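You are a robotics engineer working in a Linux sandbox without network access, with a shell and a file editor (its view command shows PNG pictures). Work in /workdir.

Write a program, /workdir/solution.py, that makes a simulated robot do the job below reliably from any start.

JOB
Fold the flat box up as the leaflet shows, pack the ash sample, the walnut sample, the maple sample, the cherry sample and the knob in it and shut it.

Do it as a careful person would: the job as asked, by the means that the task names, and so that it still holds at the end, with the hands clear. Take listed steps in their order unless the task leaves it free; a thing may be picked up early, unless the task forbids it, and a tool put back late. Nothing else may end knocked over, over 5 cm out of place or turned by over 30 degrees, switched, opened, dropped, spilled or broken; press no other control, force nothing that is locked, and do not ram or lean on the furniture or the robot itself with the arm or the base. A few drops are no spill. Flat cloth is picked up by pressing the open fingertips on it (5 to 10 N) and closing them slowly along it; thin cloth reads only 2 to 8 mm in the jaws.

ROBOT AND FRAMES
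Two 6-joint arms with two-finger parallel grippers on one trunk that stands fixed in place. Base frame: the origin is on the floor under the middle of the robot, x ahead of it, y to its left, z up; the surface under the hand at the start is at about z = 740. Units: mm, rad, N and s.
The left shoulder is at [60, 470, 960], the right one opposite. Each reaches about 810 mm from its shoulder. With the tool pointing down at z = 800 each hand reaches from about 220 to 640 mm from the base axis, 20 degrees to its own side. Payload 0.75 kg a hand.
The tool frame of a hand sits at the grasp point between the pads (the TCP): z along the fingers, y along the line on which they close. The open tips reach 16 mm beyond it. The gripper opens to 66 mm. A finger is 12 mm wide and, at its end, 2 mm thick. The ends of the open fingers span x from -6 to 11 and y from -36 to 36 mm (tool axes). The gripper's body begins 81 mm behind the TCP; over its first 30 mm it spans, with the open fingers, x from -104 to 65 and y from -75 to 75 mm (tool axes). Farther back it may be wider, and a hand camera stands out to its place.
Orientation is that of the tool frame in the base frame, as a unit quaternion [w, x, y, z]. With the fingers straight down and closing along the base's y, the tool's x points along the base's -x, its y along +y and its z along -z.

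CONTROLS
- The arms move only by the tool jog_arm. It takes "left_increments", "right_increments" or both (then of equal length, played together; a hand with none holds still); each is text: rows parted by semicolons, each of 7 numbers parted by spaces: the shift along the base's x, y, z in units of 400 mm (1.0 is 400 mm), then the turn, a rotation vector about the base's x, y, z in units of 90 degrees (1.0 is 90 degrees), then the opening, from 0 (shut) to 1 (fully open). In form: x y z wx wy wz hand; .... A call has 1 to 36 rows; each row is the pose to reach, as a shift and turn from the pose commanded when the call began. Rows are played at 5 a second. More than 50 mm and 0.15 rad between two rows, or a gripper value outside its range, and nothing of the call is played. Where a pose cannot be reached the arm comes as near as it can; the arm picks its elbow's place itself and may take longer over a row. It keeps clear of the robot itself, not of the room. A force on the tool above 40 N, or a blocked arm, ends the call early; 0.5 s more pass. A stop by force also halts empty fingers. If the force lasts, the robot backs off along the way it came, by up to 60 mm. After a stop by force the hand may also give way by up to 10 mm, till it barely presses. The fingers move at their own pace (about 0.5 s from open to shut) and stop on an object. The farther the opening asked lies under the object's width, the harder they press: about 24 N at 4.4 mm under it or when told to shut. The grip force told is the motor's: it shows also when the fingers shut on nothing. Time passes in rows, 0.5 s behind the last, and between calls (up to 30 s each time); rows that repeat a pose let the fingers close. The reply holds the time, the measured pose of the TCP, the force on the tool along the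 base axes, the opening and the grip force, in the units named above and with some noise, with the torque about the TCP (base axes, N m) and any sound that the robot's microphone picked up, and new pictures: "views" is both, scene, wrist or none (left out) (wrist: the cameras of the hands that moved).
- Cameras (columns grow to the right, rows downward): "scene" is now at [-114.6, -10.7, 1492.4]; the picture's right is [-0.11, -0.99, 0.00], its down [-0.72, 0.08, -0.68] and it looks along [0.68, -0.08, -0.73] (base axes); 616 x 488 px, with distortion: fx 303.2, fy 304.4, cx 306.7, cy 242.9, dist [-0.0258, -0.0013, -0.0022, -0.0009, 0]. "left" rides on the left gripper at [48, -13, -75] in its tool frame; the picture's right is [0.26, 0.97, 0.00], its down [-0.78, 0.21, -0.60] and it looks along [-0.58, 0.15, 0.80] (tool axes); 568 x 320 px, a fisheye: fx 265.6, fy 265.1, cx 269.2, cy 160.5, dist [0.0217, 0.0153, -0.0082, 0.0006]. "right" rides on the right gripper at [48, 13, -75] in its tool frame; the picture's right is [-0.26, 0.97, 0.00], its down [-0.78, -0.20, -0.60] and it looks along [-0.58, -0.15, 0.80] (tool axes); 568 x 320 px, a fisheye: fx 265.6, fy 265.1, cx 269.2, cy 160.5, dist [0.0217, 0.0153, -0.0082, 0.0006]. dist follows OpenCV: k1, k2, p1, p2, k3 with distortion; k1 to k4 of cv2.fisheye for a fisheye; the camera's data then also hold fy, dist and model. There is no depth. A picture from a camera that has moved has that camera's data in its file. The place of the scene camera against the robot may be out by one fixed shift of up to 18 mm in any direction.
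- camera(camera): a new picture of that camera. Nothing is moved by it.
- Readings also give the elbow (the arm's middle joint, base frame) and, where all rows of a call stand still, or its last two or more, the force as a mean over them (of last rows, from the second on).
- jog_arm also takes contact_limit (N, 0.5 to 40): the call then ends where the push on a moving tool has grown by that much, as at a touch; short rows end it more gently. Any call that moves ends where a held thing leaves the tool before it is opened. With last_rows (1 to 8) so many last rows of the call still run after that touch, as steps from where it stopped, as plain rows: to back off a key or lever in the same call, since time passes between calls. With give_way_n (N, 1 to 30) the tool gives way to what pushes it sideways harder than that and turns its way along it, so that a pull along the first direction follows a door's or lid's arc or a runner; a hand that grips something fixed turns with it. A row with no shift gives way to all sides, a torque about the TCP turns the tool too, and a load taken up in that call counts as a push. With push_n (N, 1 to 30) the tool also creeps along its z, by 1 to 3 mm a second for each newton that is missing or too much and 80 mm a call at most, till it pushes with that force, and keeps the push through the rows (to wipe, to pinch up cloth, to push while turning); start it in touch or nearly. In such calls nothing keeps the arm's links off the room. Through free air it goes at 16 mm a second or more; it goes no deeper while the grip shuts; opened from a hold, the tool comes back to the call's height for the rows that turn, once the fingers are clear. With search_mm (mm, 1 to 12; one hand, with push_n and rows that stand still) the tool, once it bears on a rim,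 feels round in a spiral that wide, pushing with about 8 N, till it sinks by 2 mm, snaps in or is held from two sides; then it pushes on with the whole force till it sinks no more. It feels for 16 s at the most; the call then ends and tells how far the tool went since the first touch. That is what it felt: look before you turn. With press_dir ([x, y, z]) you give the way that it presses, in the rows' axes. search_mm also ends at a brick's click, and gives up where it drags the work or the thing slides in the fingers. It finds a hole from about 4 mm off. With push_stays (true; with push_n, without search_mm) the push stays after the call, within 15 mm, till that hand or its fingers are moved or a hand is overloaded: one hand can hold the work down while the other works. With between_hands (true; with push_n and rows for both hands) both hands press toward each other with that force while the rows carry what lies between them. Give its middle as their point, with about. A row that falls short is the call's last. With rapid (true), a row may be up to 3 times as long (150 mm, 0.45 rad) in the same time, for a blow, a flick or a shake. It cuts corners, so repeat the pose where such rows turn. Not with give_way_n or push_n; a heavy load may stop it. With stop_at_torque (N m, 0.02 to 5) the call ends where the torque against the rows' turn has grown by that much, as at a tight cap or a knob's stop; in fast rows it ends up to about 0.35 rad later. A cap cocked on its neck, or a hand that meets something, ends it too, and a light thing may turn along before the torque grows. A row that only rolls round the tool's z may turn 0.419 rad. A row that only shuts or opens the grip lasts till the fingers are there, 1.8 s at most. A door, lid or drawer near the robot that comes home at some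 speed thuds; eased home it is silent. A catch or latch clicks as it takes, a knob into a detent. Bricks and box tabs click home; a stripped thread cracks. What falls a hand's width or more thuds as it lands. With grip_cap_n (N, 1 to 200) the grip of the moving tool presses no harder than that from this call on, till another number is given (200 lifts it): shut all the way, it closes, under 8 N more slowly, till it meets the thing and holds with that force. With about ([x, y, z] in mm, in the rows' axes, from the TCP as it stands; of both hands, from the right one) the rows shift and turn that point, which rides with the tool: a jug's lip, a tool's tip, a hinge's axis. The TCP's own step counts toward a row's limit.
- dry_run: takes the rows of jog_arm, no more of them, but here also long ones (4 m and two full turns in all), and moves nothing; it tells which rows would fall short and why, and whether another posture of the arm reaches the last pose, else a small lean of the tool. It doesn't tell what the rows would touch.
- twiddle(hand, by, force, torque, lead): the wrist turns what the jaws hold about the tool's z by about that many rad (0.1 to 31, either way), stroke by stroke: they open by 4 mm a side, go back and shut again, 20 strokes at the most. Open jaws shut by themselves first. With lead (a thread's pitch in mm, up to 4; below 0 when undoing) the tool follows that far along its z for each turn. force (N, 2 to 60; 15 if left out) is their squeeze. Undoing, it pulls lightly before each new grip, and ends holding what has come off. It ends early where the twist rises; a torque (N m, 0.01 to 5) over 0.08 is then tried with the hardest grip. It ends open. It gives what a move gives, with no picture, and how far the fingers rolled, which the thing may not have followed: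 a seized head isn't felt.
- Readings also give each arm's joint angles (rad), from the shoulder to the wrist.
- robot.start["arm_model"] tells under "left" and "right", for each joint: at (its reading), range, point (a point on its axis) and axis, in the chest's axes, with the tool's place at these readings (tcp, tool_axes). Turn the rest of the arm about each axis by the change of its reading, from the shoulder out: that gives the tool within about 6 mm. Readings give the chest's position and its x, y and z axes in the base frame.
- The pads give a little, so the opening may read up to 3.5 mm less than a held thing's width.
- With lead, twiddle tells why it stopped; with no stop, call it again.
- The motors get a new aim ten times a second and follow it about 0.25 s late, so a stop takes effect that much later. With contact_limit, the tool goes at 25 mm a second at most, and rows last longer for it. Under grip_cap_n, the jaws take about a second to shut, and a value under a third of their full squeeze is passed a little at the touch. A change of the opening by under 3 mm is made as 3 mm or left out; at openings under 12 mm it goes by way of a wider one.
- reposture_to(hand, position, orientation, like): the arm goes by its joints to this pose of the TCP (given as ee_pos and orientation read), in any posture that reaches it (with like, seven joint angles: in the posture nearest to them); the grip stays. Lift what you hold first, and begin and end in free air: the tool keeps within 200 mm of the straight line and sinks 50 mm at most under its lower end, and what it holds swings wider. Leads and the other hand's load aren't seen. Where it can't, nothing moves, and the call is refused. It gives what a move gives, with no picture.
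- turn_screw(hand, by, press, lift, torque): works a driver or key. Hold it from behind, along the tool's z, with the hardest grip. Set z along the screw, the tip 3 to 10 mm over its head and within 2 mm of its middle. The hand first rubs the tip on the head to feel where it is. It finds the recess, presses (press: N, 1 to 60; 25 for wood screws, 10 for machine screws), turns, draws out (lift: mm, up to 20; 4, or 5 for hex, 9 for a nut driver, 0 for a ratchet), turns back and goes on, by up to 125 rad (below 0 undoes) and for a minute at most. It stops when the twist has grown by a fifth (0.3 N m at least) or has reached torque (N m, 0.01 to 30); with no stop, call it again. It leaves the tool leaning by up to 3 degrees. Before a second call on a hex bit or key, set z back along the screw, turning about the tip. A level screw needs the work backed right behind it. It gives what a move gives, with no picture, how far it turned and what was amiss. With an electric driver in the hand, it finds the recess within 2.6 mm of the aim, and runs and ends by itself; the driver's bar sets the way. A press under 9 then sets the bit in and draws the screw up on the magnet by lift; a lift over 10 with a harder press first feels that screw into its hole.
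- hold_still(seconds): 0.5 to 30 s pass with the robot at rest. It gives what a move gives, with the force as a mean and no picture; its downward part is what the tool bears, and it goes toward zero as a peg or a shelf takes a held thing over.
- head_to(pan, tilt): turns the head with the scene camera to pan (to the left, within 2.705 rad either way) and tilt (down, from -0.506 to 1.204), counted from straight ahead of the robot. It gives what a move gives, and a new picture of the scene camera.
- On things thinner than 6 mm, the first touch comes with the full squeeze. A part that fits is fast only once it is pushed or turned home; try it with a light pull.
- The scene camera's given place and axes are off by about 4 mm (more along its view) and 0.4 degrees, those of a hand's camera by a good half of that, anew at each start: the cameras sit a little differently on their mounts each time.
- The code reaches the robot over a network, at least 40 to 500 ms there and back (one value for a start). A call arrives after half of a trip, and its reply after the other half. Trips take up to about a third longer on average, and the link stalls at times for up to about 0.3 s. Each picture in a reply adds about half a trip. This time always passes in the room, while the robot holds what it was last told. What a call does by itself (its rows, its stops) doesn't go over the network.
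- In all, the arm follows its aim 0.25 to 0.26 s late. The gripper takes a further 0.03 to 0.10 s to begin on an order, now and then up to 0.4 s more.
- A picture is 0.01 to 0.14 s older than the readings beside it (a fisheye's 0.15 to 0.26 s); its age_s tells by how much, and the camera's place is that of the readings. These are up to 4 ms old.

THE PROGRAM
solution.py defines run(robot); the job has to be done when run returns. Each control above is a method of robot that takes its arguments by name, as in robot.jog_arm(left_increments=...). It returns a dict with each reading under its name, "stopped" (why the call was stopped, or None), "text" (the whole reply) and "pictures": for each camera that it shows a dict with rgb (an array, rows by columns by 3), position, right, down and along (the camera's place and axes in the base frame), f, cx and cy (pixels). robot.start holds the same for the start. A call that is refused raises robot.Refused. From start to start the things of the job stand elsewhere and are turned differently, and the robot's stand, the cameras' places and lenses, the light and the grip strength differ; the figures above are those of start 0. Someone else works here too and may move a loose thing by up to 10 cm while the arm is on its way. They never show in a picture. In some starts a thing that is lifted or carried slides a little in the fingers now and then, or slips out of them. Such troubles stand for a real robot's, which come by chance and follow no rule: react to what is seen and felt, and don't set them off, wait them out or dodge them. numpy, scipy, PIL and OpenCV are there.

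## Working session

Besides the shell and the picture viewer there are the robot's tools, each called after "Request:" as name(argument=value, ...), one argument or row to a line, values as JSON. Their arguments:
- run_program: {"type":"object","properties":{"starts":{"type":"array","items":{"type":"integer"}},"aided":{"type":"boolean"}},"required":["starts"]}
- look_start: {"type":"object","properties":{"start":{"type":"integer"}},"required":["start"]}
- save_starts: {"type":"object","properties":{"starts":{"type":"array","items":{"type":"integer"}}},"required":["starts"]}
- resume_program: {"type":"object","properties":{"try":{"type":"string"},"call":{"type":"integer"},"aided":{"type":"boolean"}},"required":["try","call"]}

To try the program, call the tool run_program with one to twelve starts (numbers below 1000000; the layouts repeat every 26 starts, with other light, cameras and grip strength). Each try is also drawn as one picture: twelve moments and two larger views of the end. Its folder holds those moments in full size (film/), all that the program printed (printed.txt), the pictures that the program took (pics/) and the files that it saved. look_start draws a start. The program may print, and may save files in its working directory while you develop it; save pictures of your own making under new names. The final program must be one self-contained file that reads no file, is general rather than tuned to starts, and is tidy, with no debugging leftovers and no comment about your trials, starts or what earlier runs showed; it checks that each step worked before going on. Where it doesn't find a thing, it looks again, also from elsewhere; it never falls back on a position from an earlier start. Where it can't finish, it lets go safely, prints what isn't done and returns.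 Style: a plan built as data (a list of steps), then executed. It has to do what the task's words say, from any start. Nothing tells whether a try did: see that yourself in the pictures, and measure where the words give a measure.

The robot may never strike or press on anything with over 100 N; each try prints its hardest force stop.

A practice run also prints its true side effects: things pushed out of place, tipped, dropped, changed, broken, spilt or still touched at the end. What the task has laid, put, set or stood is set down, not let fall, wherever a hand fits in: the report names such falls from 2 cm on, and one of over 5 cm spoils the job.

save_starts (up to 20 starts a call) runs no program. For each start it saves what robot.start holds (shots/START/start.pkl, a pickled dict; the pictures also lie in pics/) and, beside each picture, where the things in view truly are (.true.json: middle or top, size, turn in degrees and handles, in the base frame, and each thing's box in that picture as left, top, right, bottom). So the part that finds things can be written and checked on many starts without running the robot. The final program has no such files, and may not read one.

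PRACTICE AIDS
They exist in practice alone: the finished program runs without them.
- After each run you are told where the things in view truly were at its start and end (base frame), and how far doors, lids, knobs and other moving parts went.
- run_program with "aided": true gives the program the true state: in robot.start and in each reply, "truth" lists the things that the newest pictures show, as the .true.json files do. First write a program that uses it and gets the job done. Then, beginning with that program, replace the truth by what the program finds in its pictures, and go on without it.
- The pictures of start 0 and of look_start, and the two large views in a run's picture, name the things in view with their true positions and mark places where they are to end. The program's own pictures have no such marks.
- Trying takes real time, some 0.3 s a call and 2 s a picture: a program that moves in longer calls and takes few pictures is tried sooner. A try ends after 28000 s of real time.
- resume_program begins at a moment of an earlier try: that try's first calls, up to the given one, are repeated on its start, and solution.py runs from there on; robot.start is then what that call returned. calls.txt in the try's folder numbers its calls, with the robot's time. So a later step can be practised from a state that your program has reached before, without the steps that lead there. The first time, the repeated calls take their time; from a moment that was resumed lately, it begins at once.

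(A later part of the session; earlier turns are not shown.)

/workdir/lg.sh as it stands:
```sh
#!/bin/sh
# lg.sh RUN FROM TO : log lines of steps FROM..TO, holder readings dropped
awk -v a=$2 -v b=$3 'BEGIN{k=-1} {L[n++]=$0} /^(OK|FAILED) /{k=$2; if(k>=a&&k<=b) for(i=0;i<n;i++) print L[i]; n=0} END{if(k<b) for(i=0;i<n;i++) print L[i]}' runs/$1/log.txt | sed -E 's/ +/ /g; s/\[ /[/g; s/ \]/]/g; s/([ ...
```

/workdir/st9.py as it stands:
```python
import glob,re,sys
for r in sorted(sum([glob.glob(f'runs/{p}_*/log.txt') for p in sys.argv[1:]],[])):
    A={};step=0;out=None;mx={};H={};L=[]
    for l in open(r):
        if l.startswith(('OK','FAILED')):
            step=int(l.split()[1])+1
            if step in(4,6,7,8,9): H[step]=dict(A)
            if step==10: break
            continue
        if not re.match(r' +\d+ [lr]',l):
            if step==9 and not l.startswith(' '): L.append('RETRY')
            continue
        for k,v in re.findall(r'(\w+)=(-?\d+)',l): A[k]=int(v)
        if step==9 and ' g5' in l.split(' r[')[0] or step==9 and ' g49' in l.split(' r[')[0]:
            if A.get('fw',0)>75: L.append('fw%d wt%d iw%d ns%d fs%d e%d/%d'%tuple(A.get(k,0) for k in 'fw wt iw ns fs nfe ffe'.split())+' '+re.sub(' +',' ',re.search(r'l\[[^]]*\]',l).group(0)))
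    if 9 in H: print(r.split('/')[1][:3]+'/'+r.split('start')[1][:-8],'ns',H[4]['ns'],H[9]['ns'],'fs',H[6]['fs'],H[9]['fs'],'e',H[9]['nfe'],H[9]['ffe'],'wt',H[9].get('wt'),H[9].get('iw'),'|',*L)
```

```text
truly, at the start (base frame, mm): flat box middle [454.0, -186.0, 741.0], turned 146.0 degrees; ash sample middle [361.0, 77.0, 749.0], turned -79.0 degrees; flat box inside top [453.0, -188.0, 743.0], turned 146.0 degrees; walnut sample middle [504.0, 67.0, 749.0], turned -102.0 degrees; maple sample middle [622.0, 73.0, 749.0], turned -79.0 degrees; cherry sample middle [453.0, 178.0, 749.0], turned -112.0 degrees; knob middle [599.0, 180.0, 754.0], turned -113.0 degrees; flat box right side middle [357.0, -120.0, 741.0], turned to 0.0 degrees (shut 90.0, open 0.0); flat box right back ear middle [291.0, -217.0, 741.0], turned to 0.0 degrees (shut 90.0, open 0.0); flat box back wall middle [388.0, -283.0, 741.0], turned to -0.0 degrees (shut 90.0, open 0.0); flat box right lid wing middle [234.0, -318.0, 741.0], turned to 0.0 degrees (shut 90.0, open 0.0); flat box right front ear middle [423.0, -23.0, 741.0], turned to -0.0 degrees (shut 90.0, open 0.0); flat box lid middle [325.0, -376.0, 741.0], turned to -0.0 degrees (shut 90.0, open 0.0); flat box front wall middle [519.0, -89.0, 741.0], turned to -0.0 degrees (shut 90.0, open 0.0); flat box left side middle [550.0, -252.0, 741.0], turned to 0.0 degrees (shut 90.0, open 0.0); flat box left back ear middle [485.0, -349.0, 741.0], turned to 0.0 degrees (shut 90.0, open 0.0)
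truly, at the end (base frame, mm): flat box middle [413.0, 41.0, 741.0], turned -180.0 degrees; ash sample middle [399.0, 308.0, 749.0], turned -180.0 degrees; flat box inside top [414.0, 39.0, 743.0], turned -180.0 degrees; walnut sample middle [470.0, 308.0, 749.0], turned 180.0 degrees; maple sample middle [614.0, 307.0, 749.0], turned 180.0 degrees; cherry sample middle [327.0, 307.0, 749.0], turned 180.0 degrees; knob middle [543.0, 308.0, 754.0], turned -173.0 degrees; flat box wall top middle [413.0, 129.0, 793.0], turned to 88.9 degrees (shut 90.0, open 0.0); flat box back wall middle [414.0, -76.0, 742.0], turned to 0.0 degrees (shut 90.0, open 0.0); flat box left back ear middle [477.0, -46.0, 766.0], turned to 92.1 degrees (shut 90.0, open 0.0); flat box right back ear middle [351.0, -48.0, 767.0], turned to 90.7 degrees (shut 90.0, open 0.0); flat box inner wall middle [413.0, 126.0, 768.0], turned to 90.3 degrees (shut 90.0, open 0.0); flat box front wall middle [413.0, 133.0, 767.0], turned to 89.4 degrees (shut 90.0, open 0.0); flat box left front ear middle [475.0, 130.0, 766.0], turned to 89.6 degrees (shut 90.0, open 0.0); flat box left side middle [505.0, 41.0, 767.0], turned to 91.1 degrees (shut 90.0, open 0.0); flat box right front ear middle [351.0, 129.0, 767.0], turned to 89.6 degrees (shut 90.0, open 0.0)
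truly, parts that move: flat box right side turns from 90 (shut) to 0 (open) degrees: 0 at the start, 0 to 158.8 on the way, 90.4 at the end; flat box right back ear turns from 90 (shut) to 0 (open) degrees: 0 at the start, -71.1 to 171.3 on the way, 90.7 at the end; flat box back wall turns from 90 (shut) to 0 (open) degrees: -0 at the start, -0.1 to 0.1 on the way, 0 at the end; flat box right lid wing turns from 90 (shut) to 0 (open) degrees: 0 at the start, 0 to 0.1 on the way, 0.1 at the end; flat box right front ear turns from 90 (shut) to 0 (open) degrees: -0 at the start, -71.1 to 157.6 on the way, 89.6 at the end; flat box lid turns from 90 (shut) to 0 (open) degrees: -0 at the start, -0 to 0.1 on the way, -0 at the end; flat box front wall turns from 90 (shut) to 0 (open) degrees: -0 at the start, -0 to 91.3 on the way, 89.4 at the end; flat box left side turns from 90 (shut) to 0 (open) degrees: 0 at the start, 0 to 160.4 on the way, 91.1 at the end

start 204: the program ran to its end; ended at 712 s after 377 calls; force stops 0; side effects: sample box is still touched; picture: runs/079_start204/film.png
truly, at the start (base frame, mm): flat box middle [382.0, -186.0, 741.0], turned 171.0 degrees; ash sample middle [349.0, 65.0, 749.0], turned -86.0 degrees; flat box inside top [381.0, -187.0, 743.0], turned 171.0 degrees; walnut sample middle [451.0, 62.0, 749.0], turned -117.0 degrees; maple sample middle [578.0, 46.0, 749.0], turned -114.0 degrees; cherry sample middle [382.0, 179.0, 749.0], turned -82.0 degrees; knob middle [551.0, 164.0, 754.0], turned -116.0 degrees; flat box right side middle [266.0, -168.0, 741.0], turned to 0.0 degrees (shut 90.0, open 0.0); flat box right front ear middle [284.0, -52.0, 741.0], turned to -0.0 degrees (shut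 90.0, open 0.0); flat box front wall middle [399.0, -70.0, 741.0], turned to -0.0 degrees (shut 90.0, open 0.0); flat box wall top middle [404.0, -41.0, 741.0], turned to -0.0 degrees (shut 90.0, open 0.0); flat box right back ear middle [248.0, -283.0, 741.0], turned to 0.0 degrees (shut 90.0, open 0.0); flat box inner wall middle [408.0, -13.0, 741.0], turned to -0.0 degrees (shut 90.0, open 0.0); flat box back wall middle [364.0, -302.0, 741.0], turned to -0.0 degrees (shut 90.0, open 0.0); flat box left side middle [497.0, -203.0, 741.0], turned to 0.0 degrees (shut 90.0, open 0.0); flat box left front ear middle [515.0, -87.0, 741.0], turned to -0.0 degrees (shut 90.0, open 0.0)
truly, at the end (base frame, mm): flat box middle [407.0, 40.0, 741.0], turned -179.0 degrees; ash sample middle [392.0, 307.0, 749.0], turned -180.0 degrees; flat box inside top [407.0, 38.0, 743.0], turned -179.0 degrees; walnut sample middle [466.0, 307.0, 749.0], turned -180.0 degrees; maple sample middle [607.0, 309.0, 749.0], turned -179.0 degrees; cherry sample middle [322.0, 306.0, 749.0], turned -180.0 degrees; knob middle [535.0, 308.0, 754.0], turned -174.0 degrees; flat box wall top middle [405.0, 128.0, 793.0], turned to 88.4 degrees (shut 90.0, open 0.0); flat box back wall middle [409.0, -78.0, 742.0], turned to 0.0 degrees (shut 90.0, open 0.0); flat box left back ear middle [471.0, -47.0, 767.0], turned to 91.1 degrees (shut 90.0, open 0.0); flat box right back ear middle [345.0, -50.0, 767.0], turned to 89.8 degrees (shut 90.0, open 0.0); flat box inner wall middle [405.0, 124.0, 768.0], turned to 90.8 degrees (shut 90.0, open 0.0); flat box front wall middle [405.0, 132.0, 767.0], turned to 89.4 degrees (shut 90.0, open 0.0); flat box right front ear middle [343.0, 127.0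, 767.0], turned to 89.6 degrees (shut 90.0, open 0.0); flat box left front ear middle [467.0, 129.0, 767.0], turned to 89.6 degrees (shut 90.0, open 0.0); flat box left side middle [498.0, 41.0, 767.0], turned to 90.1 degrees (shut 90.0, open 0.0)
truly, parts that move: flat box right side turns from 90 (shut) to 0 (open) degrees: 0 at the start, 0 to 158.3 on the way, 90.1 at the end; flat box right front ear turns from 90 (shut) to 0 (open) degrees: -0 at the start, -69.6 to 157 on the way, 89.6 at the end; flat box front wall turns from 90 (shut) to 0 (open) degrees: -0 at the start, -0 to 91.2 on the way, 89.4 at the end; flat box wall top turns from 90 (shut) to 0 (open) degrees: -0 at the start, -0 to 97.7 on the way, 88.4 at the end; flat box right back ear turns from 90 (shut) to 0 (open) degrees: 0 at the start, -69.6 to 172 on the way, 89.8 at the end; flat box inner wall turns from 90 (shut) to 0 (open) degrees: -0 at the start, -0 to 109.3 on the way, 90.8 at the end; flat box back wall turns from 90 (shut) to 0 (open) degrees: -0 at the start, -0.2 to 0.1 on the way, 0 at the end; flat box left side turns from 90 (shut) to 0 (open) degrees: 0 at the start, 0 to 160.2 on the way, 90.1 at the end

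start 205: the program ran to its end; ended at 991 s after 463 calls; force stops 1, the hardest at 40 N; side effects: sample box is still touched; picture: runs/079_start205/film.png
truly, at the start (base frame, mm): flat box middle [478.0, -187.0, 741.0], turned 160.0 degrees; ash sample middle [406.0, 60.0, 749.0], turned -59.0 degrees; flat box inside top [478.0, -188.0, 743.0], turned 160.0 degrees; walnut sample middle [510.0, 64.0, 749.0], turned -117.0 degrees; maple sample middle [611.0, 61.0, 749.0], turned -87.0 degrees; cherry sample middle [461.0, 177.0, 749.0], turned -69.0 degrees; knob middle [568.0, 146.0, 754.0], turned -109.0 degrees; flat box right side middle [368.0, -147.0, 741.0], turned to 0.0 degrees (shut 90.0, open 0.0); flat box right back ear middle [328.0, -257.0, 741.0], turned to 0.0 degrees (shut 90.0, open 0.0); flat box back wall middle [438.0, -297.0, 741.0], turned to -0.0 degrees (shut 90.0, open 0.0); flat box right front ear middle [408.0, -36.0, 741.0], turned to -0.0 degrees (shut 90.0, open 0.0); flat box right lid wing middle [298.0, -369.0, 741.0], turned to 0.0 degrees (shut 90.0, open 0.0); flat box front wall middle [518.0, -77.0, 741.0], turned to -0.0 degrees (shut 90.0, open 0.0); flat box lid middle [400.0, -402.0, 741.0], turned to 0.0 degrees (shut 90.0, open 0.0); flat box wall top middle [528.0, -49.0, 741.0], turned to -0.0 degrees (shut 90.0, open 0.0); flat box left side middle [588.0, -227.0, 741.0], turned to 0.0 degrees (shut 90.0, open 0.0)
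truly, at the end (base frame, mm): flat box middle [414.0, 36.0, 741.0], turned -180.0 degrees; ash sample middle [395.0, 307.0, 749.0], turned 180.0 degrees; flat box inside top [414.0, 35.0, 743.0], turned -180.0 degrees; walnut sample middle [468.0, 307.0, 749.0], turned -180.0 degrees; maple sample middle [611.0, 306.0, 749.0], turned 180.0 degrees; cherry sample middle [323.0, 309.0, 749.0], turned 180.0 degrees; knob middle [538.0, 306.0, 754.0], turned -168.0 degrees; flat box wall top middle [413.0, 125.0, 793.0], turned to 90.3 degrees (shut 90.0, open 0.0); flat box back wall middle [415.0, -81.0, 742.0], turned to 0.0 degrees (shut 90.0, open 0.0); flat box left back ear middle [477.0, -51.0, 767.0], turned to 90.6 degrees (shut 90.0, open 0.0); flat box right back ear middle [351.0, -51.0, 767.0], turned to 93.5 degrees (shut 90.0, open 0.0); flat box inner wall middle [413.0, 121.0, 767.0], turned to 88.9 degrees (shut 90.0, open 0.0); flat box front wall middle [413.0, 128.0, 767.0], turned to 89.4 degrees (shut 90.0, open 0.0); flat box right front ear middle [351.0, 124.0, 767.0], turned to 89.6 degrees (shut 90.0, open 0.0); flat box left front ear middle [475.0, 125.0, 767.0], turned to 89.6 degrees (shut 90.0, open 0.0); flat box left side middle [505.0, 37.0, 767.0], turned to 90.0 degrees (shut 90.0, open 0.0)
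truly, parts that move: flat box right side turns from 90 (shut) to 0 (open) degrees: 0 at the start, 0 to 158.1 on the way, 88.8 at the end; flat box right back ear turns from 90 (shut) to 0 (open) degrees: 0 at the start, -68.4 to 172 on the way, 93.5 at the end; flat box back wall turns from 90 (shut) to 0 (open) degrees: -0 at the start, -0 to 0.1 on the way, 0 at the end; flat box right front ear turns from 90 (shut) to 0 (open) degrees: -0 at the start, -68.5 to 158.4 on the way, 89.6 at the end; flat box right lid wing turns from 90 (shut) to 0 (open) degrees: 0 at the start, 0 to 0.1 on the way, 0.1 at the end; flat box front wall turns from 90 (shut) to 0 (open) degrees: -0 at the start, -0 to 91.3 on the way, 89.4 at the end; flat box lid turns from 90 (shut) to 0 (open) degrees: 0 at the start, 0 to 0 on the way, -0 at the end; flat box wall top turns from 90 (shut) to 0 (open) degrees: -0 at the start, -0.5 to 98.4 on the way, 90.3 at the end
crease the top of the front wall: stopped in row 17 (left hand): the force on the tool passed its limit at 40 N (the readings are from after the stop)
crease the top of the front wall: the top of the wall has not given way
crease the top of the front wall: the box is not to be seen

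start 209: the program ran to its end; ended at 856 s after 398 calls; force stops 0; side effects: sample box is still touched; picture: runs/079_start209/film.png
truly, at the start (base frame, mm): flat box middle [387.0, -221.0, 741.0], turned 170.0 degrees; ash sample middle [346.0, 66.0, 749.0], turned -91.0 degrees; flat box inside top [387.0, -223.0, 743.0], turned 170.0 degrees; walnut sample middle [445.0, 63.0, 749.0], turned -68.0 degrees; maple sample middle [600.0, 85.0, 749.0], turned -103.0 degrees; cherry sample middle [393.0, 185.0, 749.0], turned -124.0 degrees; knob middle [558.0, 173.0, 754.0], turned -58.0 degrees; flat box right side middle [272.0, -201.0, 741.0], turned to 0.0 degrees (shut 90.0, open 0.0); flat box front wall middle [407.0, -106.0, 741.0], turned to -0.0 degrees (shut 90.0, open 0.0); flat box wall top middle [412.0, -77.0, 741.0], turned to -0.0 degrees (shut 90.0, open 0.0); flat box right front ear middle [292.0, -85.0, 741.0], turned to -0.0 degrees (shut 90.0, open 0.0); flat box back wall middle [367.0, -337.0, 741.0], turned to -0.0 degrees (shut 90.0, open 0.0); flat box left side middle [503.0, -241.0, 741.0], turned to 0.0 degrees (shut 90.0, open 0.0); flat box inner wall middle [417.0, -49.0, 741.0], turned to -0.0 degrees (shut 90.0, open 0.0); flat box right back ear middle [252.0, -316.0, 741.0], turned to 0.0 degrees (shut 90.0, open 0.0); flat box left front ear middle [523.0, -125.0, 741.0], turned to -0.0 degrees (shut 90.0, open 0.0)
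truly, at the end (base frame, mm): flat box middle [408.0, 39.0, 741.0], turned 180.0 degrees; ash sample middle [393.0, 307.0, 749.0], turned -180.0 degrees; flat box inside top [408.0, 37.0, 743.0], turned 180.0 degrees; walnut sample middle [465.0, 306.0, 749.0], turned 180.0 degrees; maple sample middle [610.0, 308.0, 749.0], turned 180.0 degrees; cherry sample middle [322.0, 309.0, 749.0], turned -180.0 degrees; knob middle [535.0, 305.0, 754.0], turned -116.0 degrees; flat box wall top middle [409.0, 127.0, 793.0], turned to 90.5 degrees (shut 90.0, open 0.0); flat box back wall middle [408.0, -79.0, 742.0], turned to 0.0 degrees (shut 90.0, open 0.0); flat box left back ear middle [471.0, -49.0, 767.0], turned to 91.8 degrees (shut 90.0, open 0.0); flat box right back ear middle [345.0, -49.0, 767.0], turned to 91.5 degrees (shut 90.0, open 0.0); flat box inner wall middle [409.0, 123.0, 767.0], turned to 88.7 degrees (shut 90.0, open 0.0); flat box front wall middle [409.0, 130.0, 767.0], turned to 89.4 degrees (shut 90.0, open 0.0); flat box right front ear middle [346.0, 127.0, 767.0], turned to 89.6 degrees (shut 90.0, open 0.0); flat box left side middle [500.0, 39.0, 767.0], turned to 90.0 degrees (shut 90.0, open 0.0); flat box right side middle [317.0, 39.0, 767.0], turned to 90.0 degrees (shut 90.0, open 0.0)
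truly, parts that move: flat box right side turns from 90 (shut) to 0 (open) degrees: 0 at the start, 0 to 158.5 on the way, 90 at the end; flat box front wall turns from 90 (shut) to 0 (open) degrees: -0 at the start, -0 to 91.1 on the way, 89.4 at the end; flat box wall top turns from 90 (shut) to 0 (open) degrees: -0 at the start, -0 to 98.7 on the way, 90.5 at the end; flat box right front ear turns from 90 (shut) to 0 (open) degrees: -0 at the start, -70.2 to 158.1 on the way, 89.6 at the end; flat box back wall turns from 90 (shut) to 0 (open) degrees: -0 at the start, -0 to 0.1 on the way, 0 at the end; flat box left side turns from 90 (shut) to 0 (open) degrees: 0 at the start, 0 to 160.4 on the way, 90 at the end; flat box inner wall turns from 90 (shut) to 0 (open) degrees: -0 at the start, -0 to 109.3 on the way, 88.7 at the end; flat box right back ear turns from 90 (shut) to 0 (open) degrees: 0 at the start, -70.1 to 172 on the way, 91.5 at the end

start 1004: the program ran to its end; ended at 726 s after 372 calls; force stops 0; side effects: sample box is still touched; picture: runs/079_start1004/film.png
truly, at the start (base frame, mm): flat box middle [390.0, -216.0, 741.0], turned 168.0 degrees; ash sample middle [326.0, 105.0, 749.0], turned -74.0 degrees; flat box inside top [390.0, -218.0, 743.0], turned 168.0 degrees; walnut sample middle [449.0, 56.0, 749.0], turned -105.0 degrees; maple sample middle [565.0, 71.0, 749.0], turned -78.0 degrees; cherry sample middle [420.0, 154.0, 749.0], turned -79.0 degrees; knob middle [573.0, 163.0, 754.0], turned -77.0 degrees; flat box front wall middle [414.0, -101.0, 741.0], turned to -0.0 degrees (shut 90.0, open 0.0); flat box right side middle [275.0, -192.0, 741.0], turned to 0.0 degrees (shut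 90.0, open 0.0); flat box wall top middle [419.0, -73.0, 741.0], turned to -0.0 degrees (shut 90.0, open 0.0); flat box right front ear middle [299.0, -77.0, 741.0], turned to -0.0 degrees (shut 90.0, open 0.0); flat box inner wall middle [425.0, -45.0, 741.0], turned to -0.0 degrees (shut 90.0, open 0.0); flat box left side middle [505.0, -240.0, 741.0], turned to 0.0 degrees (shut 90.0, open 0.0); flat box left front ear middle [528.0, -125.0, 741.0], turned to -0.0 degrees (shut 90.0, open 0.0); flat box back wall middle [366.0, -331.0, 741.0], turned to -0.0 degrees (shut 90.0, open 0.0); flat box right back ear middle [252.0, -307.0, 741.0], turned to 0.0 degrees (shut 90.0, open 0.0)
truly, at the end (base frame, mm): flat box middle [408.0, 39.0, 741.0], turned 180.0 degrees; ash sample middle [324.0, 307.0, 749.0], turned -180.0 degrees; flat box inside top [408.0, 37.0, 743.0], turned 180.0 degrees; walnut sample middle [468.0, 305.0, 749.0], turned 180.0 degrees; maple sample middle [614.0, 304.0, 749.0], turned 179.0 degrees; cherry sample middle [395.0, 308.0, 749.0], turned -180.0 degrees; knob middle [538.0, 302.0, 754.0], turned -137.0 degrees; flat box wall top middle [409.0, 127.0, 793.0], turned to 88.8 degrees (shut 90.0, open 0.0); flat box back wall middle [408.0, -78.0, 741.0], turned to 0.0 degrees (shut 90.0, open 0.0); flat box left back ear middle [471.0, -49.0, 767.0], turned to 90.9 degrees (shut 90.0, open 0.0); flat box right back ear middle [345.0, -48.0, 767.0], turned to 90.8 degrees (shut 90.0, open 0.0); flat box inner wall middle [409.0, 124.0, 768.0], turned to 90.4 degrees (shut 90.0, open 0.0); flat box front wall middle [409.0, 131.0, 767.0], turned to 89.4 degrees (shut 90.0, open 0.0); flat box left side middle [500.0, 38.0, 767.0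], turned to 90.0 degrees (shut 90.0, open 0.0); flat box left front ear middle [471.0, 127.0, 767.0], turned to 89.6 degrees (shut 90.0, open 0.0); flat box right front ear middle [347.0, 128.0, 767.0], turned to 89.6 degrees (shut 90.0, open 0.0)
truly, parts that move: flat box front wall turns from 90 (shut) to 0 (open) degrees: -0 at the start, -0 to 91 on the way, 89.4 at the end; flat box right side turns from 90 (shut) to 0 (open) degrees: 0 at the start, 0 to 159.2 on the way, 88.6 at the end; flat box wall top turns from 90 (shut) to 0 (open) degrees: -0 at the start, -0 to 97.8 on the way, 88.8 at the end; flat box right front ear turns from 90 (shut) to 0 (open) degrees: -0 at the start, -72.1 to 156.4 on the way, 89.6 at the end; flat box inner wall turns from 90 (shut) to 0 (open) degrees: -0 at the start, -0 to 109.3 on the way, 90.4 at the end; flat box left side turns from 90 (shut) to 0 (open) degrees: 0 at the start, 0 to 160.2 on the way, 90 at the end; flat box left front ear turns from 90 (shut) to 0 (open) degrees: -0 at the start, -75.4 to 161.3 on the way, 89.6 at the end; flat box back wall turns from 90 (shut) to 0 (open) degrees: -0 at the start, -0.1 to 0.1 on the way, 0 at the end

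start 1005: the program ran to its end; ended at 805 s after 434 calls; force stops 0; side effects: none; picture: runs/079_start1005/film.png
truly, at the start (base frame, mm): flat box middle [347.0, -177.0, 741.0], turned -178.0 degrees; ash sample middle [325.0, 96.0, 749.0], turned -80.0 degrees; flat box inside top [347.0, -179.0, 743.0], turned -178.0 degrees; walnut sample middle [454.0, 72.0, 749.0], turned -92.0 degrees; maple sample middle [580.0, -14.0, 749.0], turned -92.0 degrees; cherry sample middle [439.0, 155.0, 749.0], turned -114.0 degrees; knob middle [561.0, 77.0, 754.0], turned -72.0 degrees; flat box inner wall middle [342.0, -3.0, 741.0], turned to -0.0 degrees (shut 90.0, open 0.0); flat box wall top middle [343.0, -31.0, 741.0], turned to -0.0 degrees (shut 90.0, open 0.0); flat box left front ear middle [460.0, -56.0, 741.0], turned to -0.0 degrees (shut 90.0, open 0.0); flat box front wall middle [343.0, -60.0, 741.0], turned to -0.0 degrees (shut 90.0, open 0.0); flat box right side middle [230.0, -181.0, 741.0], turned to -0.0 degrees (shut 90.0, open 0.0); flat box right front ear middle [227.0, -63.0, 741.0], turned to -0.0 degrees (shut 90.0, open 0.0); flat box left side middle [464.0, -173.0, 741.0], turned to 0.0 degrees (shut 90.0, open 0.0); flat box back wall middle [351.0, -294.0, 741.0], turned to -0.0 degrees (shut 90.0, open 0.0); flat box right back ear middle [234.0, -297.0, 741.0], turned to 0.0 degrees (shut 90.0, open 0.0)
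truly, at the end (base frame, mm): flat box middle [406.0, 35.0, 741.0], turned -179.0 degrees; ash sample middle [329.0, 304.0, 749.0], turned 180.0 degrees; flat box inside top [406.0, 33.0, 743.0], turned -179.0 degrees; walnut sample middle [472.0, 305.0, 749.0], turned 180.0 degrees; maple sample middle [616.0, 303.0, 749.0], turned 179.0 degrees; cherry sample middle [401.0, 305.0, 749.0], turned 180.0 degrees; knob middle [544.0, 303.0, 754.0], turned -124.0 degrees; flat box lid flap middle [411.0, -302.0, 742.0], turned to 0.0 degrees (shut 90.0, open 0.0); flat box inner wall middle [404.0, 149.0, 819.0], turned to 24.5 degrees (shut 90.0, open 0.0); flat box right lid wing middle [303.0, -199.0, 742.0], turned to 0.1 degrees (shut 90.0, open 0.0); flat box wall top middle [404.0, 150.0, 791.0], turned to 7.6 degrees (shut 90.0, open 0.0); flat box lid middle [410.0, -194.0, 741.0], turned to -0.0 degrees (shut 90.0, open 0.0); flat box right front ear middle [333.0, 123.0, 775.0], turned to 88.4 degrees (shut 90.0, open 0.0); flat box front wall middle [405.0, 138.0, 765.0], turned to 63.9 degrees (shut 90.0, open 0.0); flat box left lid wing middle [517.0, -196.0, 742.0], turned to 0.1 degrees (shut 90.0, open 0.0); flat box left front ear middle [476.0, 126.0, 775.0], turned to 86.7 degrees (shut 90.0, open 0.0)
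truly, parts that move: flat box inner wall turns from 90 (shut) to 0 (open) degrees: -0 at the start, -0 to 52.1 on the way, 24.5 at the end; flat box wall top turns from 90 (shut) to 0 (open) degrees: -0 at the start, -0 to 21.2 on the way, 7.6 at the end; flat box left front ear turns from 90 (shut) to 0 (open) degrees: -0 at the start, -75.1 to 159.2 on the way, 86.7 at the end; flat box front wall turns from 90 (shut) to 0 (open) degrees: -0 at the start, -0 to 112.7 on the way, 63.9 at the end; flat box right side turns from 90 (shut) to 0 (open) degrees: -0 at the start, -0 to 158.6 on the way, 71.6 at the end; flat box right front ear turns from 90 (shut) to 0 (open) degrees: -0 at the start, -70.4 to 156.4 on the way, 88.4 at the end; flat box left side turns from 90 (shut) to 0 (open) degrees: 0 at the start, 0 to 160.2 on the way, 72 at the end; flat box back wall turns from 90 (shut) to 0 (open) degrees: -0 at the start, -0.1 to 0.1 on the way, 0 at the end
crease the top of the front wall: the top of the wall has not given way
crease the top of the front wall: the top of the wall has not given way
crease the top of the front wall: the box is not to be seen
crease the top of the front wall: the box is not to be seen
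FAILED 9 crease the top of the front wall call 434 t 805.0 cpu 4 wt=8 ffe=87 fw=64 ns=72 nfe=88 fs=72

start 66: the program ran to its end; ended at 813 s after 452 calls; force stops 0; side effects: sample box is still touched; picture: runs/079_start66/film.png
truly, at the start (base frame, mm): flat box middle [443.0, -174.0, 741.0], turned 142.0 degrees; ash sample middle [380.0, 96.0, 749.0], turned -89.0 degrees; flat box inside top [442.0, -175.0, 743.0], turned 142.0 degrees; walnut sample middle [485.0, 74.0, 749.0], turned -91.0 degrees; maple sample middle [638.0, 95.0, 749.0], turned -98.0 degrees; cherry sample middle [457.0, 169.0, 749.0], turned -83.0 degrees; knob middle [580.0, 175.0, 754.0], turned -56.0 degrees; flat box right side middle [351.0, -102.0, 741.0], turned to 0.0 degrees (shut 90.0, open 0.0); flat box right back ear middle [279.0, -194.0, 741.0], turned to 0.0 degrees (shut 90.0, open 0.0); flat box back wall middle [371.0, -266.0, 741.0], turned to -0.0 degrees (shut 90.0, open 0.0); flat box right front ear middle [423.0, -9.0, 741.0], turned to -0.0 degrees (shut 90.0, open 0.0); flat box front wall middle [515.0, -82.0, 741.0], turned to -0.0 degrees (shut 90.0, open 0.0); flat box wall top middle [533.0, -59.0, 741.0], turned to -0.0 degrees (shut 90.0, open 0.0); flat box left side middle [535.0, -246.0, 741.0], turned to 0.0 degrees (shut 90.0, open 0.0); flat box inner wall middle [551.0, -37.0, 741.0], turned to -0.0 degrees (shut 90.0, open 0.0); flat box left back ear middle [463.0, -338.0, 741.0], turned to 0.0 degrees (shut 90.0, open 0.0)
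truly, at the end (base frame, mm): flat box middle [412.0, 35.0, 741.0], turned -180.0 degrees; ash sample middle [328.0, 304.0, 749.0], turned 180.0 degrees; flat box inside top [412.0, 33.0, 743.0], turned -180.0 degrees; walnut sample middle [469.0, 304.0, 749.0], turned 179.0 degrees; maple sample middle [612.0, 303.0, 749.0], turned 179.0 degrees; cherry sample middle [398.0, 305.0, 749.0], turned 179.0 degrees; knob middle [540.0, 303.0, 754.0], turned -117.0 degrees; flat box wall top middle [412.0, 124.0, 793.0], turned to 89.4 degrees (shut 90.0, open 0.0); flat box back wall middle [413.0, -82.0, 741.0], turned to 0.0 degrees (shut 90.0, open 0.0); flat box left back ear middle [475.0, -52.0, 767.0], turned to 91.1 degrees (shut 90.0, open 0.0); flat box right back ear middle [349.0, -53.0, 767.0], turned to 90.0 degrees (shut 90.0, open 0.0); flat box inner wall middle [412.0, 120.0, 767.0], turned to 89.8 degrees (shut 90.0, open 0.0); flat box front wall middle [412.0, 127.0, 767.0], turned to 89.4 degrees (shut 90.0, open 0.0); flat box left side middle [504.0, 36.0, 767.0], turned to 90.1 degrees (shut 90.0, open 0.0); flat box left front ear middle [474.0, 124.0, 767.0], turned to 89.6 degrees (shut 90.0, open 0.0); flat box right front ear middle [349.0, 123.0, 767.0], turned to 89.6 degrees (shut 90.0, open 0.0)
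truly, parts that move: flat box right side turns from 90 (shut) to 0 (open) degrees: 0 at the start, 0 to 158.3 on the way, 89.9 at the end; flat box right back ear turns from 90 (shut) to 0 (open) degrees: 0 at the start, -69.2 to 170.6 on the way, 90 at the end; flat box back wall turns from 90 (shut) to 0 (open) degrees: -0 at the start, -0.5 to -0 on the way, 0 at the end; flat box right front ear turns from 90 (shut) to 0 (open) degrees: -0 at the start, -69.2 to 158.7 on the way, 89.6 at the end; flat box front wall turns from 90 (shut) to 0 (open) degrees: -0 at the start, -0 to 90.5 on the way, 89.4 at the end; flat box wall top turns from 90 (shut) to 0 (open) degrees: -0 at the start, -0 to 98 on the way, 89.4 at the end; flat box left side turns from 90 (shut) to 0 (open) degrees: 0 at the start, 0 to 160.6 on the way, 90.1 at the end; flat box inner wall turns from 90 (shut) to 0 (open) degrees: -0 at the start, -0 to 109.4 on the way, 89.8 at the end

start 2001: the program ran to its end; ended at 728 s after 394 calls; force stops 0; side effects: sample box is still touched; picture: runs/079_start2001/film.png
truly, at the start (base frame, mm): flat box middle [415.0, -182.0, 741.0], turned 180.0 degrees; ash sample middle [324.0, 85.0, 749.0], turned -94.0 degrees; flat box inside top [415.0, -184.0, 743.0], turned 180.0 degrees; walnut sample middle [437.0, 77.0, 749.0], turned -89.0 degrees; maple sample middle [585.0, 81.0, 749.0], turned -94.0 degrees; cherry sample middle [436.0, 165.0, 749.0], turned -87.0 degrees; knob middle [512.0, 120.0, 754.0], turned -71.0 degrees; flat box right front ear middle [298.0, -64.0, 741.0], turned to -0.0 degrees (shut 90.0, open 0.0); flat box right side middle [298.0, -182.0, 741.0], turned to 0.0 degrees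 (shut 90.0, open 0.0); flat box inner wall middle [415.0, -7.0, 741.0], turned to -0.0 degrees (shut 90.0, open 0.0); flat box front wall middle [415.0, -65.0, 741.0], turned to -0.0 degrees (shut 90.0, open 0.0); flat box wall top middle [415.0, -36.0, 741.0], turned to -0.0 degrees (shut 90.0, open 0.0); flat box right back ear middle [298.0, -299.0, 741.0], turned to 0.0 degrees (shut 90.0, open 0.0); flat box back wall middle [415.0, -299.0, 741.0], turned to -0.0 degrees (shut 90.0, open 0.0); flat box left front ear middle [532.0, -65.0, 741.0], turned to -0.0 degrees (shut 90.0, open 0.0); flat box left side middle [532.0, -182.0, 741.0], turned to 0.0 degrees (shut 90.0, open 0.0)
truly, at the end (base frame, mm): flat box middle [408.0, 41.0, 741.0], turned -180.0 degrees; ash sample middle [321.0, 309.0, 749.0], turned -180.0 degrees; flat box inside top [408.0, 39.0, 743.0], turned -180.0 degrees; walnut sample middle [464.0, 311.0, 749.0], turned -180.0 degrees; maple sample middle [611.0, 309.0, 749.0], turned -180.0 degrees; cherry sample middle [393.0, 310.0, 749.0], turned 180.0 degrees; knob middle [536.0, 310.0, 754.0], turned -125.0 degrees; flat box wall top middle [407.0, 129.0, 793.0], turned to 89.3 degrees (shut 90.0, open 0.0); flat box back wall middle [409.0, -76.0, 741.0], turned to 0.0 degrees (shut 90.0, open 0.0); flat box left back ear middle [472.0, -46.0, 767.0], turned to 91.1 degrees (shut 90.0, open 0.0); flat box right back ear middle [346.0, -48.0, 767.0], turned to 89.9 degrees (shut 90.0, open 0.0); flat box inner wall middle [407.0, 126.0, 767.0], turned to 89.9 degrees (shut 90.0, open 0.0); flat box front wall middle [407.0, 133.0, 767.0], turned to 89.4 degrees (shut 90.0, open 0.0); flat box right front ear middle [345.0,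 129.0, 767.0], turned to 89.6 degrees (shut 90.0, open 0.0); flat box left front ear middle [470.0, 130.0, 767.0], turned to 89.6 degrees (shut 90.0, open 0.0); flat box left side middle [500.0, 42.0, 767.0], turned to 90.1 degrees (shut 90.0, open 0.0)
truly, parts that move: flat box right front ear turns from 90 (shut) to 0 (open) degrees: -0 at the start, -70.1 to 157 on the way, 89.6 at the end; flat box right side turns from 90 (shut) to 0 (open) degrees: 0 at the start, 0 to 158.6 on the way, 87.7 at the end; flat box inner wall turns from 90 (shut) to 0 (open) degrees: -0 at the start, -0 to 109.4 on the way, 89.9 at the end; flat box front wall turns from 90 (shut) to 0 (open) degrees: -0 at the start, -0 to 91.4 on the way, 89.4 at the end; flat box wall top turns from 90 (shut) to 0 (open) degrees: -0 at the start, -0 to 98.7 on the way, 89.3 at the end; flat box right back ear turns from 90 (shut) to 0 (open) degrees: 0 at the start, -70.1 to 171.3 on the way, 89.9 at the end; flat box back wall turns from 90 (shut) to 0 (open) degrees: -0 at the start, -0.2 to 0.1 on the way, 0 at the end; flat box left front ear turns from 90 (shut) to 0 (open) degrees: -0 at the start, -75.1 to 160.6 on the way, 89.6 at the end

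start 2002: the program ran to its end; ended at 864 s after 436 calls; force stops 0; side effects: sample box is still touched; picture: runs/079_start2002/film.png
truly, at the start (base frame, mm): flat box middle [487.0, -220.0, 741.0], turned 165.0 degrees; ash sample middle [352.0, 46.0, 749.0], turned -116.0 degrees; flat box inside top [486.0, -222.0, 743.0], turned 165.0 degrees; walnut sample middle [488.0, 50.0, 749.0], turned -113.0 degrees; maple sample middle [623.0, 78.0, 749.0], turned -93.0 degrees; cherry sample middle [423.0, 172.0, 749.0], turned -74.0 degrees; knob middle [562.0, 181.0, 754.0], turned -76.0 degrees; flat box right side middle [373.0, -190.0, 741.0], turned to 0.0 degrees (shut 90.0, open 0.0); flat box right front ear middle [403.0, -77.0, 741.0], turned to -0.0 degrees (shut 90.0, open 0.0); flat box right back ear middle [344.0, -303.0, 741.0], turned to 0.0 degrees (shut 90.0, open 0.0); flat box front wall middle [517.0, -107.0, 741.0], turned to -0.0 degrees (shut 90.0, open 0.0); flat box wall top middle [524.0, -79.0, 741.0], turned to -0.0 degrees (shut 90.0, open 0.0); flat box inner wall middle [531.0, -51.0, 741.0], turned to -0.0 degrees (shut 90.0, open 0.0); flat box back wall middle [457.0, -333.0, 741.0], turned to -0.0 degrees (shut 90.0, open 0.0); flat box right lid wing middle [324.0, -418.0, 741.0], turned to 0.0 degrees (shut 90.0, open 0.0); flat box left side middle [600.0, -250.0, 741.0], turned to 0.0 degrees (shut 90.0, open 0.0)
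truly, at the end (base frame, mm): flat box middle [410.0, 31.0, 741.0], turned -180.0 degrees; ash sample middle [394.0, 305.0, 749.0], turned 180.0 degrees; flat box inside top [410.0, 30.0, 743.0], turned -180.0 degrees; walnut sample middle [538.0, 303.0, 749.0], turned 180.0 degrees; maple sample middle [613.0, 304.0, 749.0], turned 180.0 degrees; cherry sample middle [323.0, 307.0, 749.0], turned 180.0 degrees; knob middle [466.0, 304.0, 754.0], turned -137.0 degrees; flat box wall top middle [409.0, 120.0, 793.0], turned to 88.7 degrees (shut 90.0, open 0.0); flat box left back ear middle [473.0, -56.0, 767.0], turned to 91.3 degrees (shut 90.0, open 0.0); flat box back wall middle [411.0, -86.0, 741.0], turned to 0.0 degrees (shut 90.0, open 0.0); flat box right back ear middle [348.0, -56.0, 767.0], turned to 92.5 degrees (shut 90.0, open 0.0); flat box inner wall middle [409.0, 116.0, 768.0], turned to 90.5 degrees (shut 90.0, open 0.0); flat box front wall middle [409.0, 123.0, 767.0], turned to 89.4 degrees (shut 90.0, open 0.0); flat box left side middle [501.0, 32.0, 767.0], turned to 90.1 degrees (shut 90.0, open 0.0); flat box right side middle [318.0, 31.0, 767.0], turned to 90.1 degrees (shut 90.0, open 0.0); flat box right front ear middle [347.0, 119.0, 767.0], turned to 89.6 degrees (shut 90.0, open 0.0)
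truly, parts that move: flat box right side turns from 90 (shut) to 0 (open) degrees: 0 at the start, 0 to 158.9 on the way, 90.1 at the end; flat box right front ear turns from 90 (shut) to 0 (open) degrees: -0 at the start, -71.4 to 157 on the way, 89.6 at the end; flat box right back ear turns from 90 (shut) to 0 (open) degrees: 0 at the start, -71.3 to 172 on the way, 92.5 at the end; flat box front wall turns from 90 (shut) to 0 (open) degrees: -0 at the start, -0 to 90.6 on the way, 89.4 at the end; flat box wall top turns from 90 (shut) to 0 (open) degrees: -0 at the start, -0 to 97.5 on the way, 88.7 at the end; flat box inner wall turns from 90 (shut) to 0 (open) degrees: -0 at the start, -0 to 109.5 on the way, 90.5 at the end; flat box back wall turns from 90 (shut) to 0 (open) degrees: -0 at the start, -0.2 to 0.1 on the way, 0 at the end; flat box right lid wing turns from 90 (shut) to 0 (open) degrees: 0 at the start, 0 to 0.1 on the way, 0.1 at the end
```

```bash
cd /workdir && python3 st10.py 079
```

```text
079/1004 9 18 | fw91 wt16 iw21 e94 r6 o2 dz-1 | fw91 wt64 iw30 e104 r7 o3 dz8 | fw88 wt56 iw26 e90 r7 o3 dz0 | fw89 wt98 iw37 e90 r11 o4 dz-3 rest wt55 iw18
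079/1005 5 24 | fw92 wt12 iw24 e114 r2 o2 dz-4 | fw108 wt17 iw30 e152 r2 o2 dz9 | fw99 wt6 iw25 e114 r-1 o1 dz-2 | fw112 wt8 iw25 e153 r-0 o1 dz6 | fw101 wt6 iw25 e113 r-1 o1 dz-2 | fw113 wt6 iw25 e151 r-1 o2 dz6 | fw100 wt6 iw25 e112 r-1 o1 dz-2 | fw64 wt6 iw25 e112 r61 o30 dz-4 RETRY | fw64 wt6 iw25 e88 r155 o46 dz-5 | fw64 wt6 iw25 e88 r90 o215 dz4 | fw64 wt6 iw25 e88 r87 o219 dz1 | fw64 wt6 iw25 e88 r74 o22 dz-2 | fw64 wt6 iw25 e88 r15 o15 dz1 | fw64 wt6 iw25 e88 r6 o18 dz-0 | fw97 wt6 iw25 e115 r4 o2 dz-3 | fw107 wt21 iw39 e148 r4 o2 dz9 | fw97 wt8 iw25 e108 r-1 o1 dz-1 | fw110 wt10 iw25 e150 r-1 o1 dz6 | fw96 wt8 iw25 e105 r-1 o1 dz-1 | fw108 wt8 iw25 e148 r-0 o1 dz7 | fw96 wt8 iw25 e105 r-1 o1 dz-1 | fw64 wt8 iw25 e105 r62 o38 dz-1 RETRY | fw64 wt8 iw25 e88 r157 o64 dz-2 | fw64 wt8 iw25 e88 r82 o226 dz4 | fw64 wt8 iw25 e88 r80 o225 dz2 RETRY | fw64 wt8 iw25 e88 r179 o238 dz0 | fw64 wt8 iw25 e88 r79 o223 dz0 | fw64 wt8 iw25 e88 r79 o222 dz1 RETRY | fw64 wt8 iw25 e88 r180 o235 dz1 | fw64 wt8 iw25 e88 r79 o227 dz1 | fw64 wt8 iw25 e88 r79 o226 dz1 rest wt8 iw25
079/104 9 17 | fw91 wt14 iw17 e91 r4 o2 dz-3 | fw91 wt66 iw26 e108 r5 o1 dz6 | fw86 wt58 iw23 e89 r6 o1 dz-2 | fw90 wt98 iw33 e92 r10 o2 dz-4 rest wt53 iw16
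079/111 3 23 | fw91 wt9 iw23 e96 r4 o4 dz-1 | fw91 wt71 iw16 e116 r3 o5 dz9 | fw89 wt56 iw22 e91 r2 o4 dz1 | fw91 wt79 iw27 e95 r1 o5 dz8 | fw87 wt64 iw27 e89 r3 o4 dz-0 | fw90 wt98 iw29 e89 r1 o5 dz5 | fw85 wt80 iw26 e89 r2 o5 dz-2 RETRY | fw90 wt71 iw22 e90 r4 o6 dz-2 | fw89 wt98 iw52 e90 r11 o3 dz-6 rest wt54 iw24
079/200 4 23 | fw91 wt11 iw23 e94 r3 o4 dz-1 | fw91 wt74 iw16 e111 r1 o3 dz8 | fw91 wt59 iw22 e92 r1 o4 dz-0 | fw91 wt99 iw29 e92 r-1 o3 dz4 rest wt53 iw22
079/2001 10 14 | fw91 wt18 iw14 e108 r5 o3 dz-2 | fw91 wt67 iw21 e114 r5 o3 dz8 | fw91 wt58 iw19 e95 r5 o3 dz-0 | fw91 wt99 iw33 e92 r10 o4 dz-3 rest wt55 iw15
079/2002 5 14 | fw91 wt13 iw20 e90 r9 o2 dz1 | fw91 wt98 iw28 e90 r9 o2 dz-3 rest wt51 iw14
079/204 9 21 | fw91 wt15 iw21 e92 r4 o4 dz-1 | fw91 wt72 iw18 e110 r3 o4 dz9 | fw88 wt59 iw20 e90 r3 o4 dz0 | fw91 wt94 iw26 e94 r1 o4 dz4 | fw85 wt80 iw24 e89 r2 o4 dz-3 | fw88 wt98 iw45 e89 r9 o4 dz-3 rest wt53 iw21
079/205 1 25 | fw91 wt4 iw25 e94 r2 o4 dz-2 | fw91 wt4 iw25 e102 r3 o2 dz13 RETRY | fw91 wt1 iw25 e86 r94 o55 dz6 | fw91 wt5 iw25 e96 r5 o4 dz-0 | fw91 wt66 iw23 e113 r2 o5 dz11 | fw91 wt53 iw23 e92 r1 o6 dz2 | fw91 wt98 iw31 e92 r-0 o5 dz6 | fw85 wt79 iw28 e90 r2 o5 dz-2 | fw90 wt98 iw32 e90 r-0 o5 dz5 | fw83 wt83 iw28 e90 r2 o5 dz-2 RETRY RETRY | fw90 wt71 iw25 e92 r7 o7 dz-2 | fw88 wt96 iw54 e91 r16 o4 dz-10 rest wt54 iw26
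079/206 8 18 | fw91 wt15 iw18 e93 r5 o3 dz-1 | fw91 wt67 iw23 e110 r4 o3 dz8 | fw87 wt57 iw23 e89 r4 o3 dz0 | fw90 wt98 iw36 e92 r8 o4 dz-2 rest wt52 iw18
079/209 8 15 | fw90 wt13 iw15 e90 r5 o3 dz-1 | fw90 wt77 iw17 e106 r5 o3 dz7 | fw86 wt67 iw17 e89 r5 o3 dz-2 | fw90 wt99 iw42 e89 r9 o3 dz-4 rest wt54 iw18
079/66 10 17 | fw90 wt16 iw20 e91 r7 o0 dz-2 | fw90 wt98 iw31 e91 r10 o1 dz-5 rest wt52 iw17
```

```bash
cd /workdir; python3 st9.py 079 | cut -d'|' -f1; for s in 1005 205 111 2002 66 200; do ./lg.sh 079_start$s 9 9 | grep look | head -1 | cut -c1-120; done
```

```text
079/1004 ns 86 85 fs 90 90 e 90 85 wt 9 18 
079/1005 ns 86 85 fs 90 88 e 90 84 wt 5 24 
079/104 ns 84 86 fs 92 90 e 90 87 wt 9 17 
079/111 ns 88 88 fs 91 88 e 90 85 wt 3 23 
079/200 ns 88 87 fs 91 92 e 90 88 wt 4 23 
079/2001 ns 85 85 fs 90 88 e 86 85 wt 10 14 
079/2002 ns 88 87 fs 87 89 e 83 86 wt 5 14 
079/204 ns 87 87 fs 91 88 e 86 84 wt 9 21 
079/205 ns 86 87 fs 92 90 e 87 86 wt 1 25 
079/206 ns 85 89 fs 86 86 e 90 84 wt 8 18 
079/209 ns 88 88 fs 90 90 e 90 88 wt 8 15 
079/66 ns 84 87 fs 92 90 e 90 85 wt 10 17 
 look360 [410.2 41.9 0.5] err[0.3 -0.1 -0.2] fit[201]/[4] fw 42/44 wt 20/5 iw 12/24
 look359 [411.6 40 1] err[-1 -0.1 0.1] fit[197]/[5] fw 42/45 wt 19/1 iw 12/25
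 look340 [409.4 41.2 0.5] err[0.4 -0.1 -0.1] fit[231]/[1] fw 43/45 wt 17/3 iw 11/23
 look395 [409.3 32.6 1] err[-0.6 -0.2 0] fit[188]/[2] fw 43/90 wt 12/5 nfe 89/83
 look411 [411.2 39.4 0.9] err[-0.5 -0.3 -0.1] fit[202]/[2] fw 41/43 wt 18/10 iw 11/17
 look384 [409.8 39.6 0.6] err[-0.2 -0.4 -0.2] fit[201]/[5] fw 41/45 wt 20/4 iw 12/23
```

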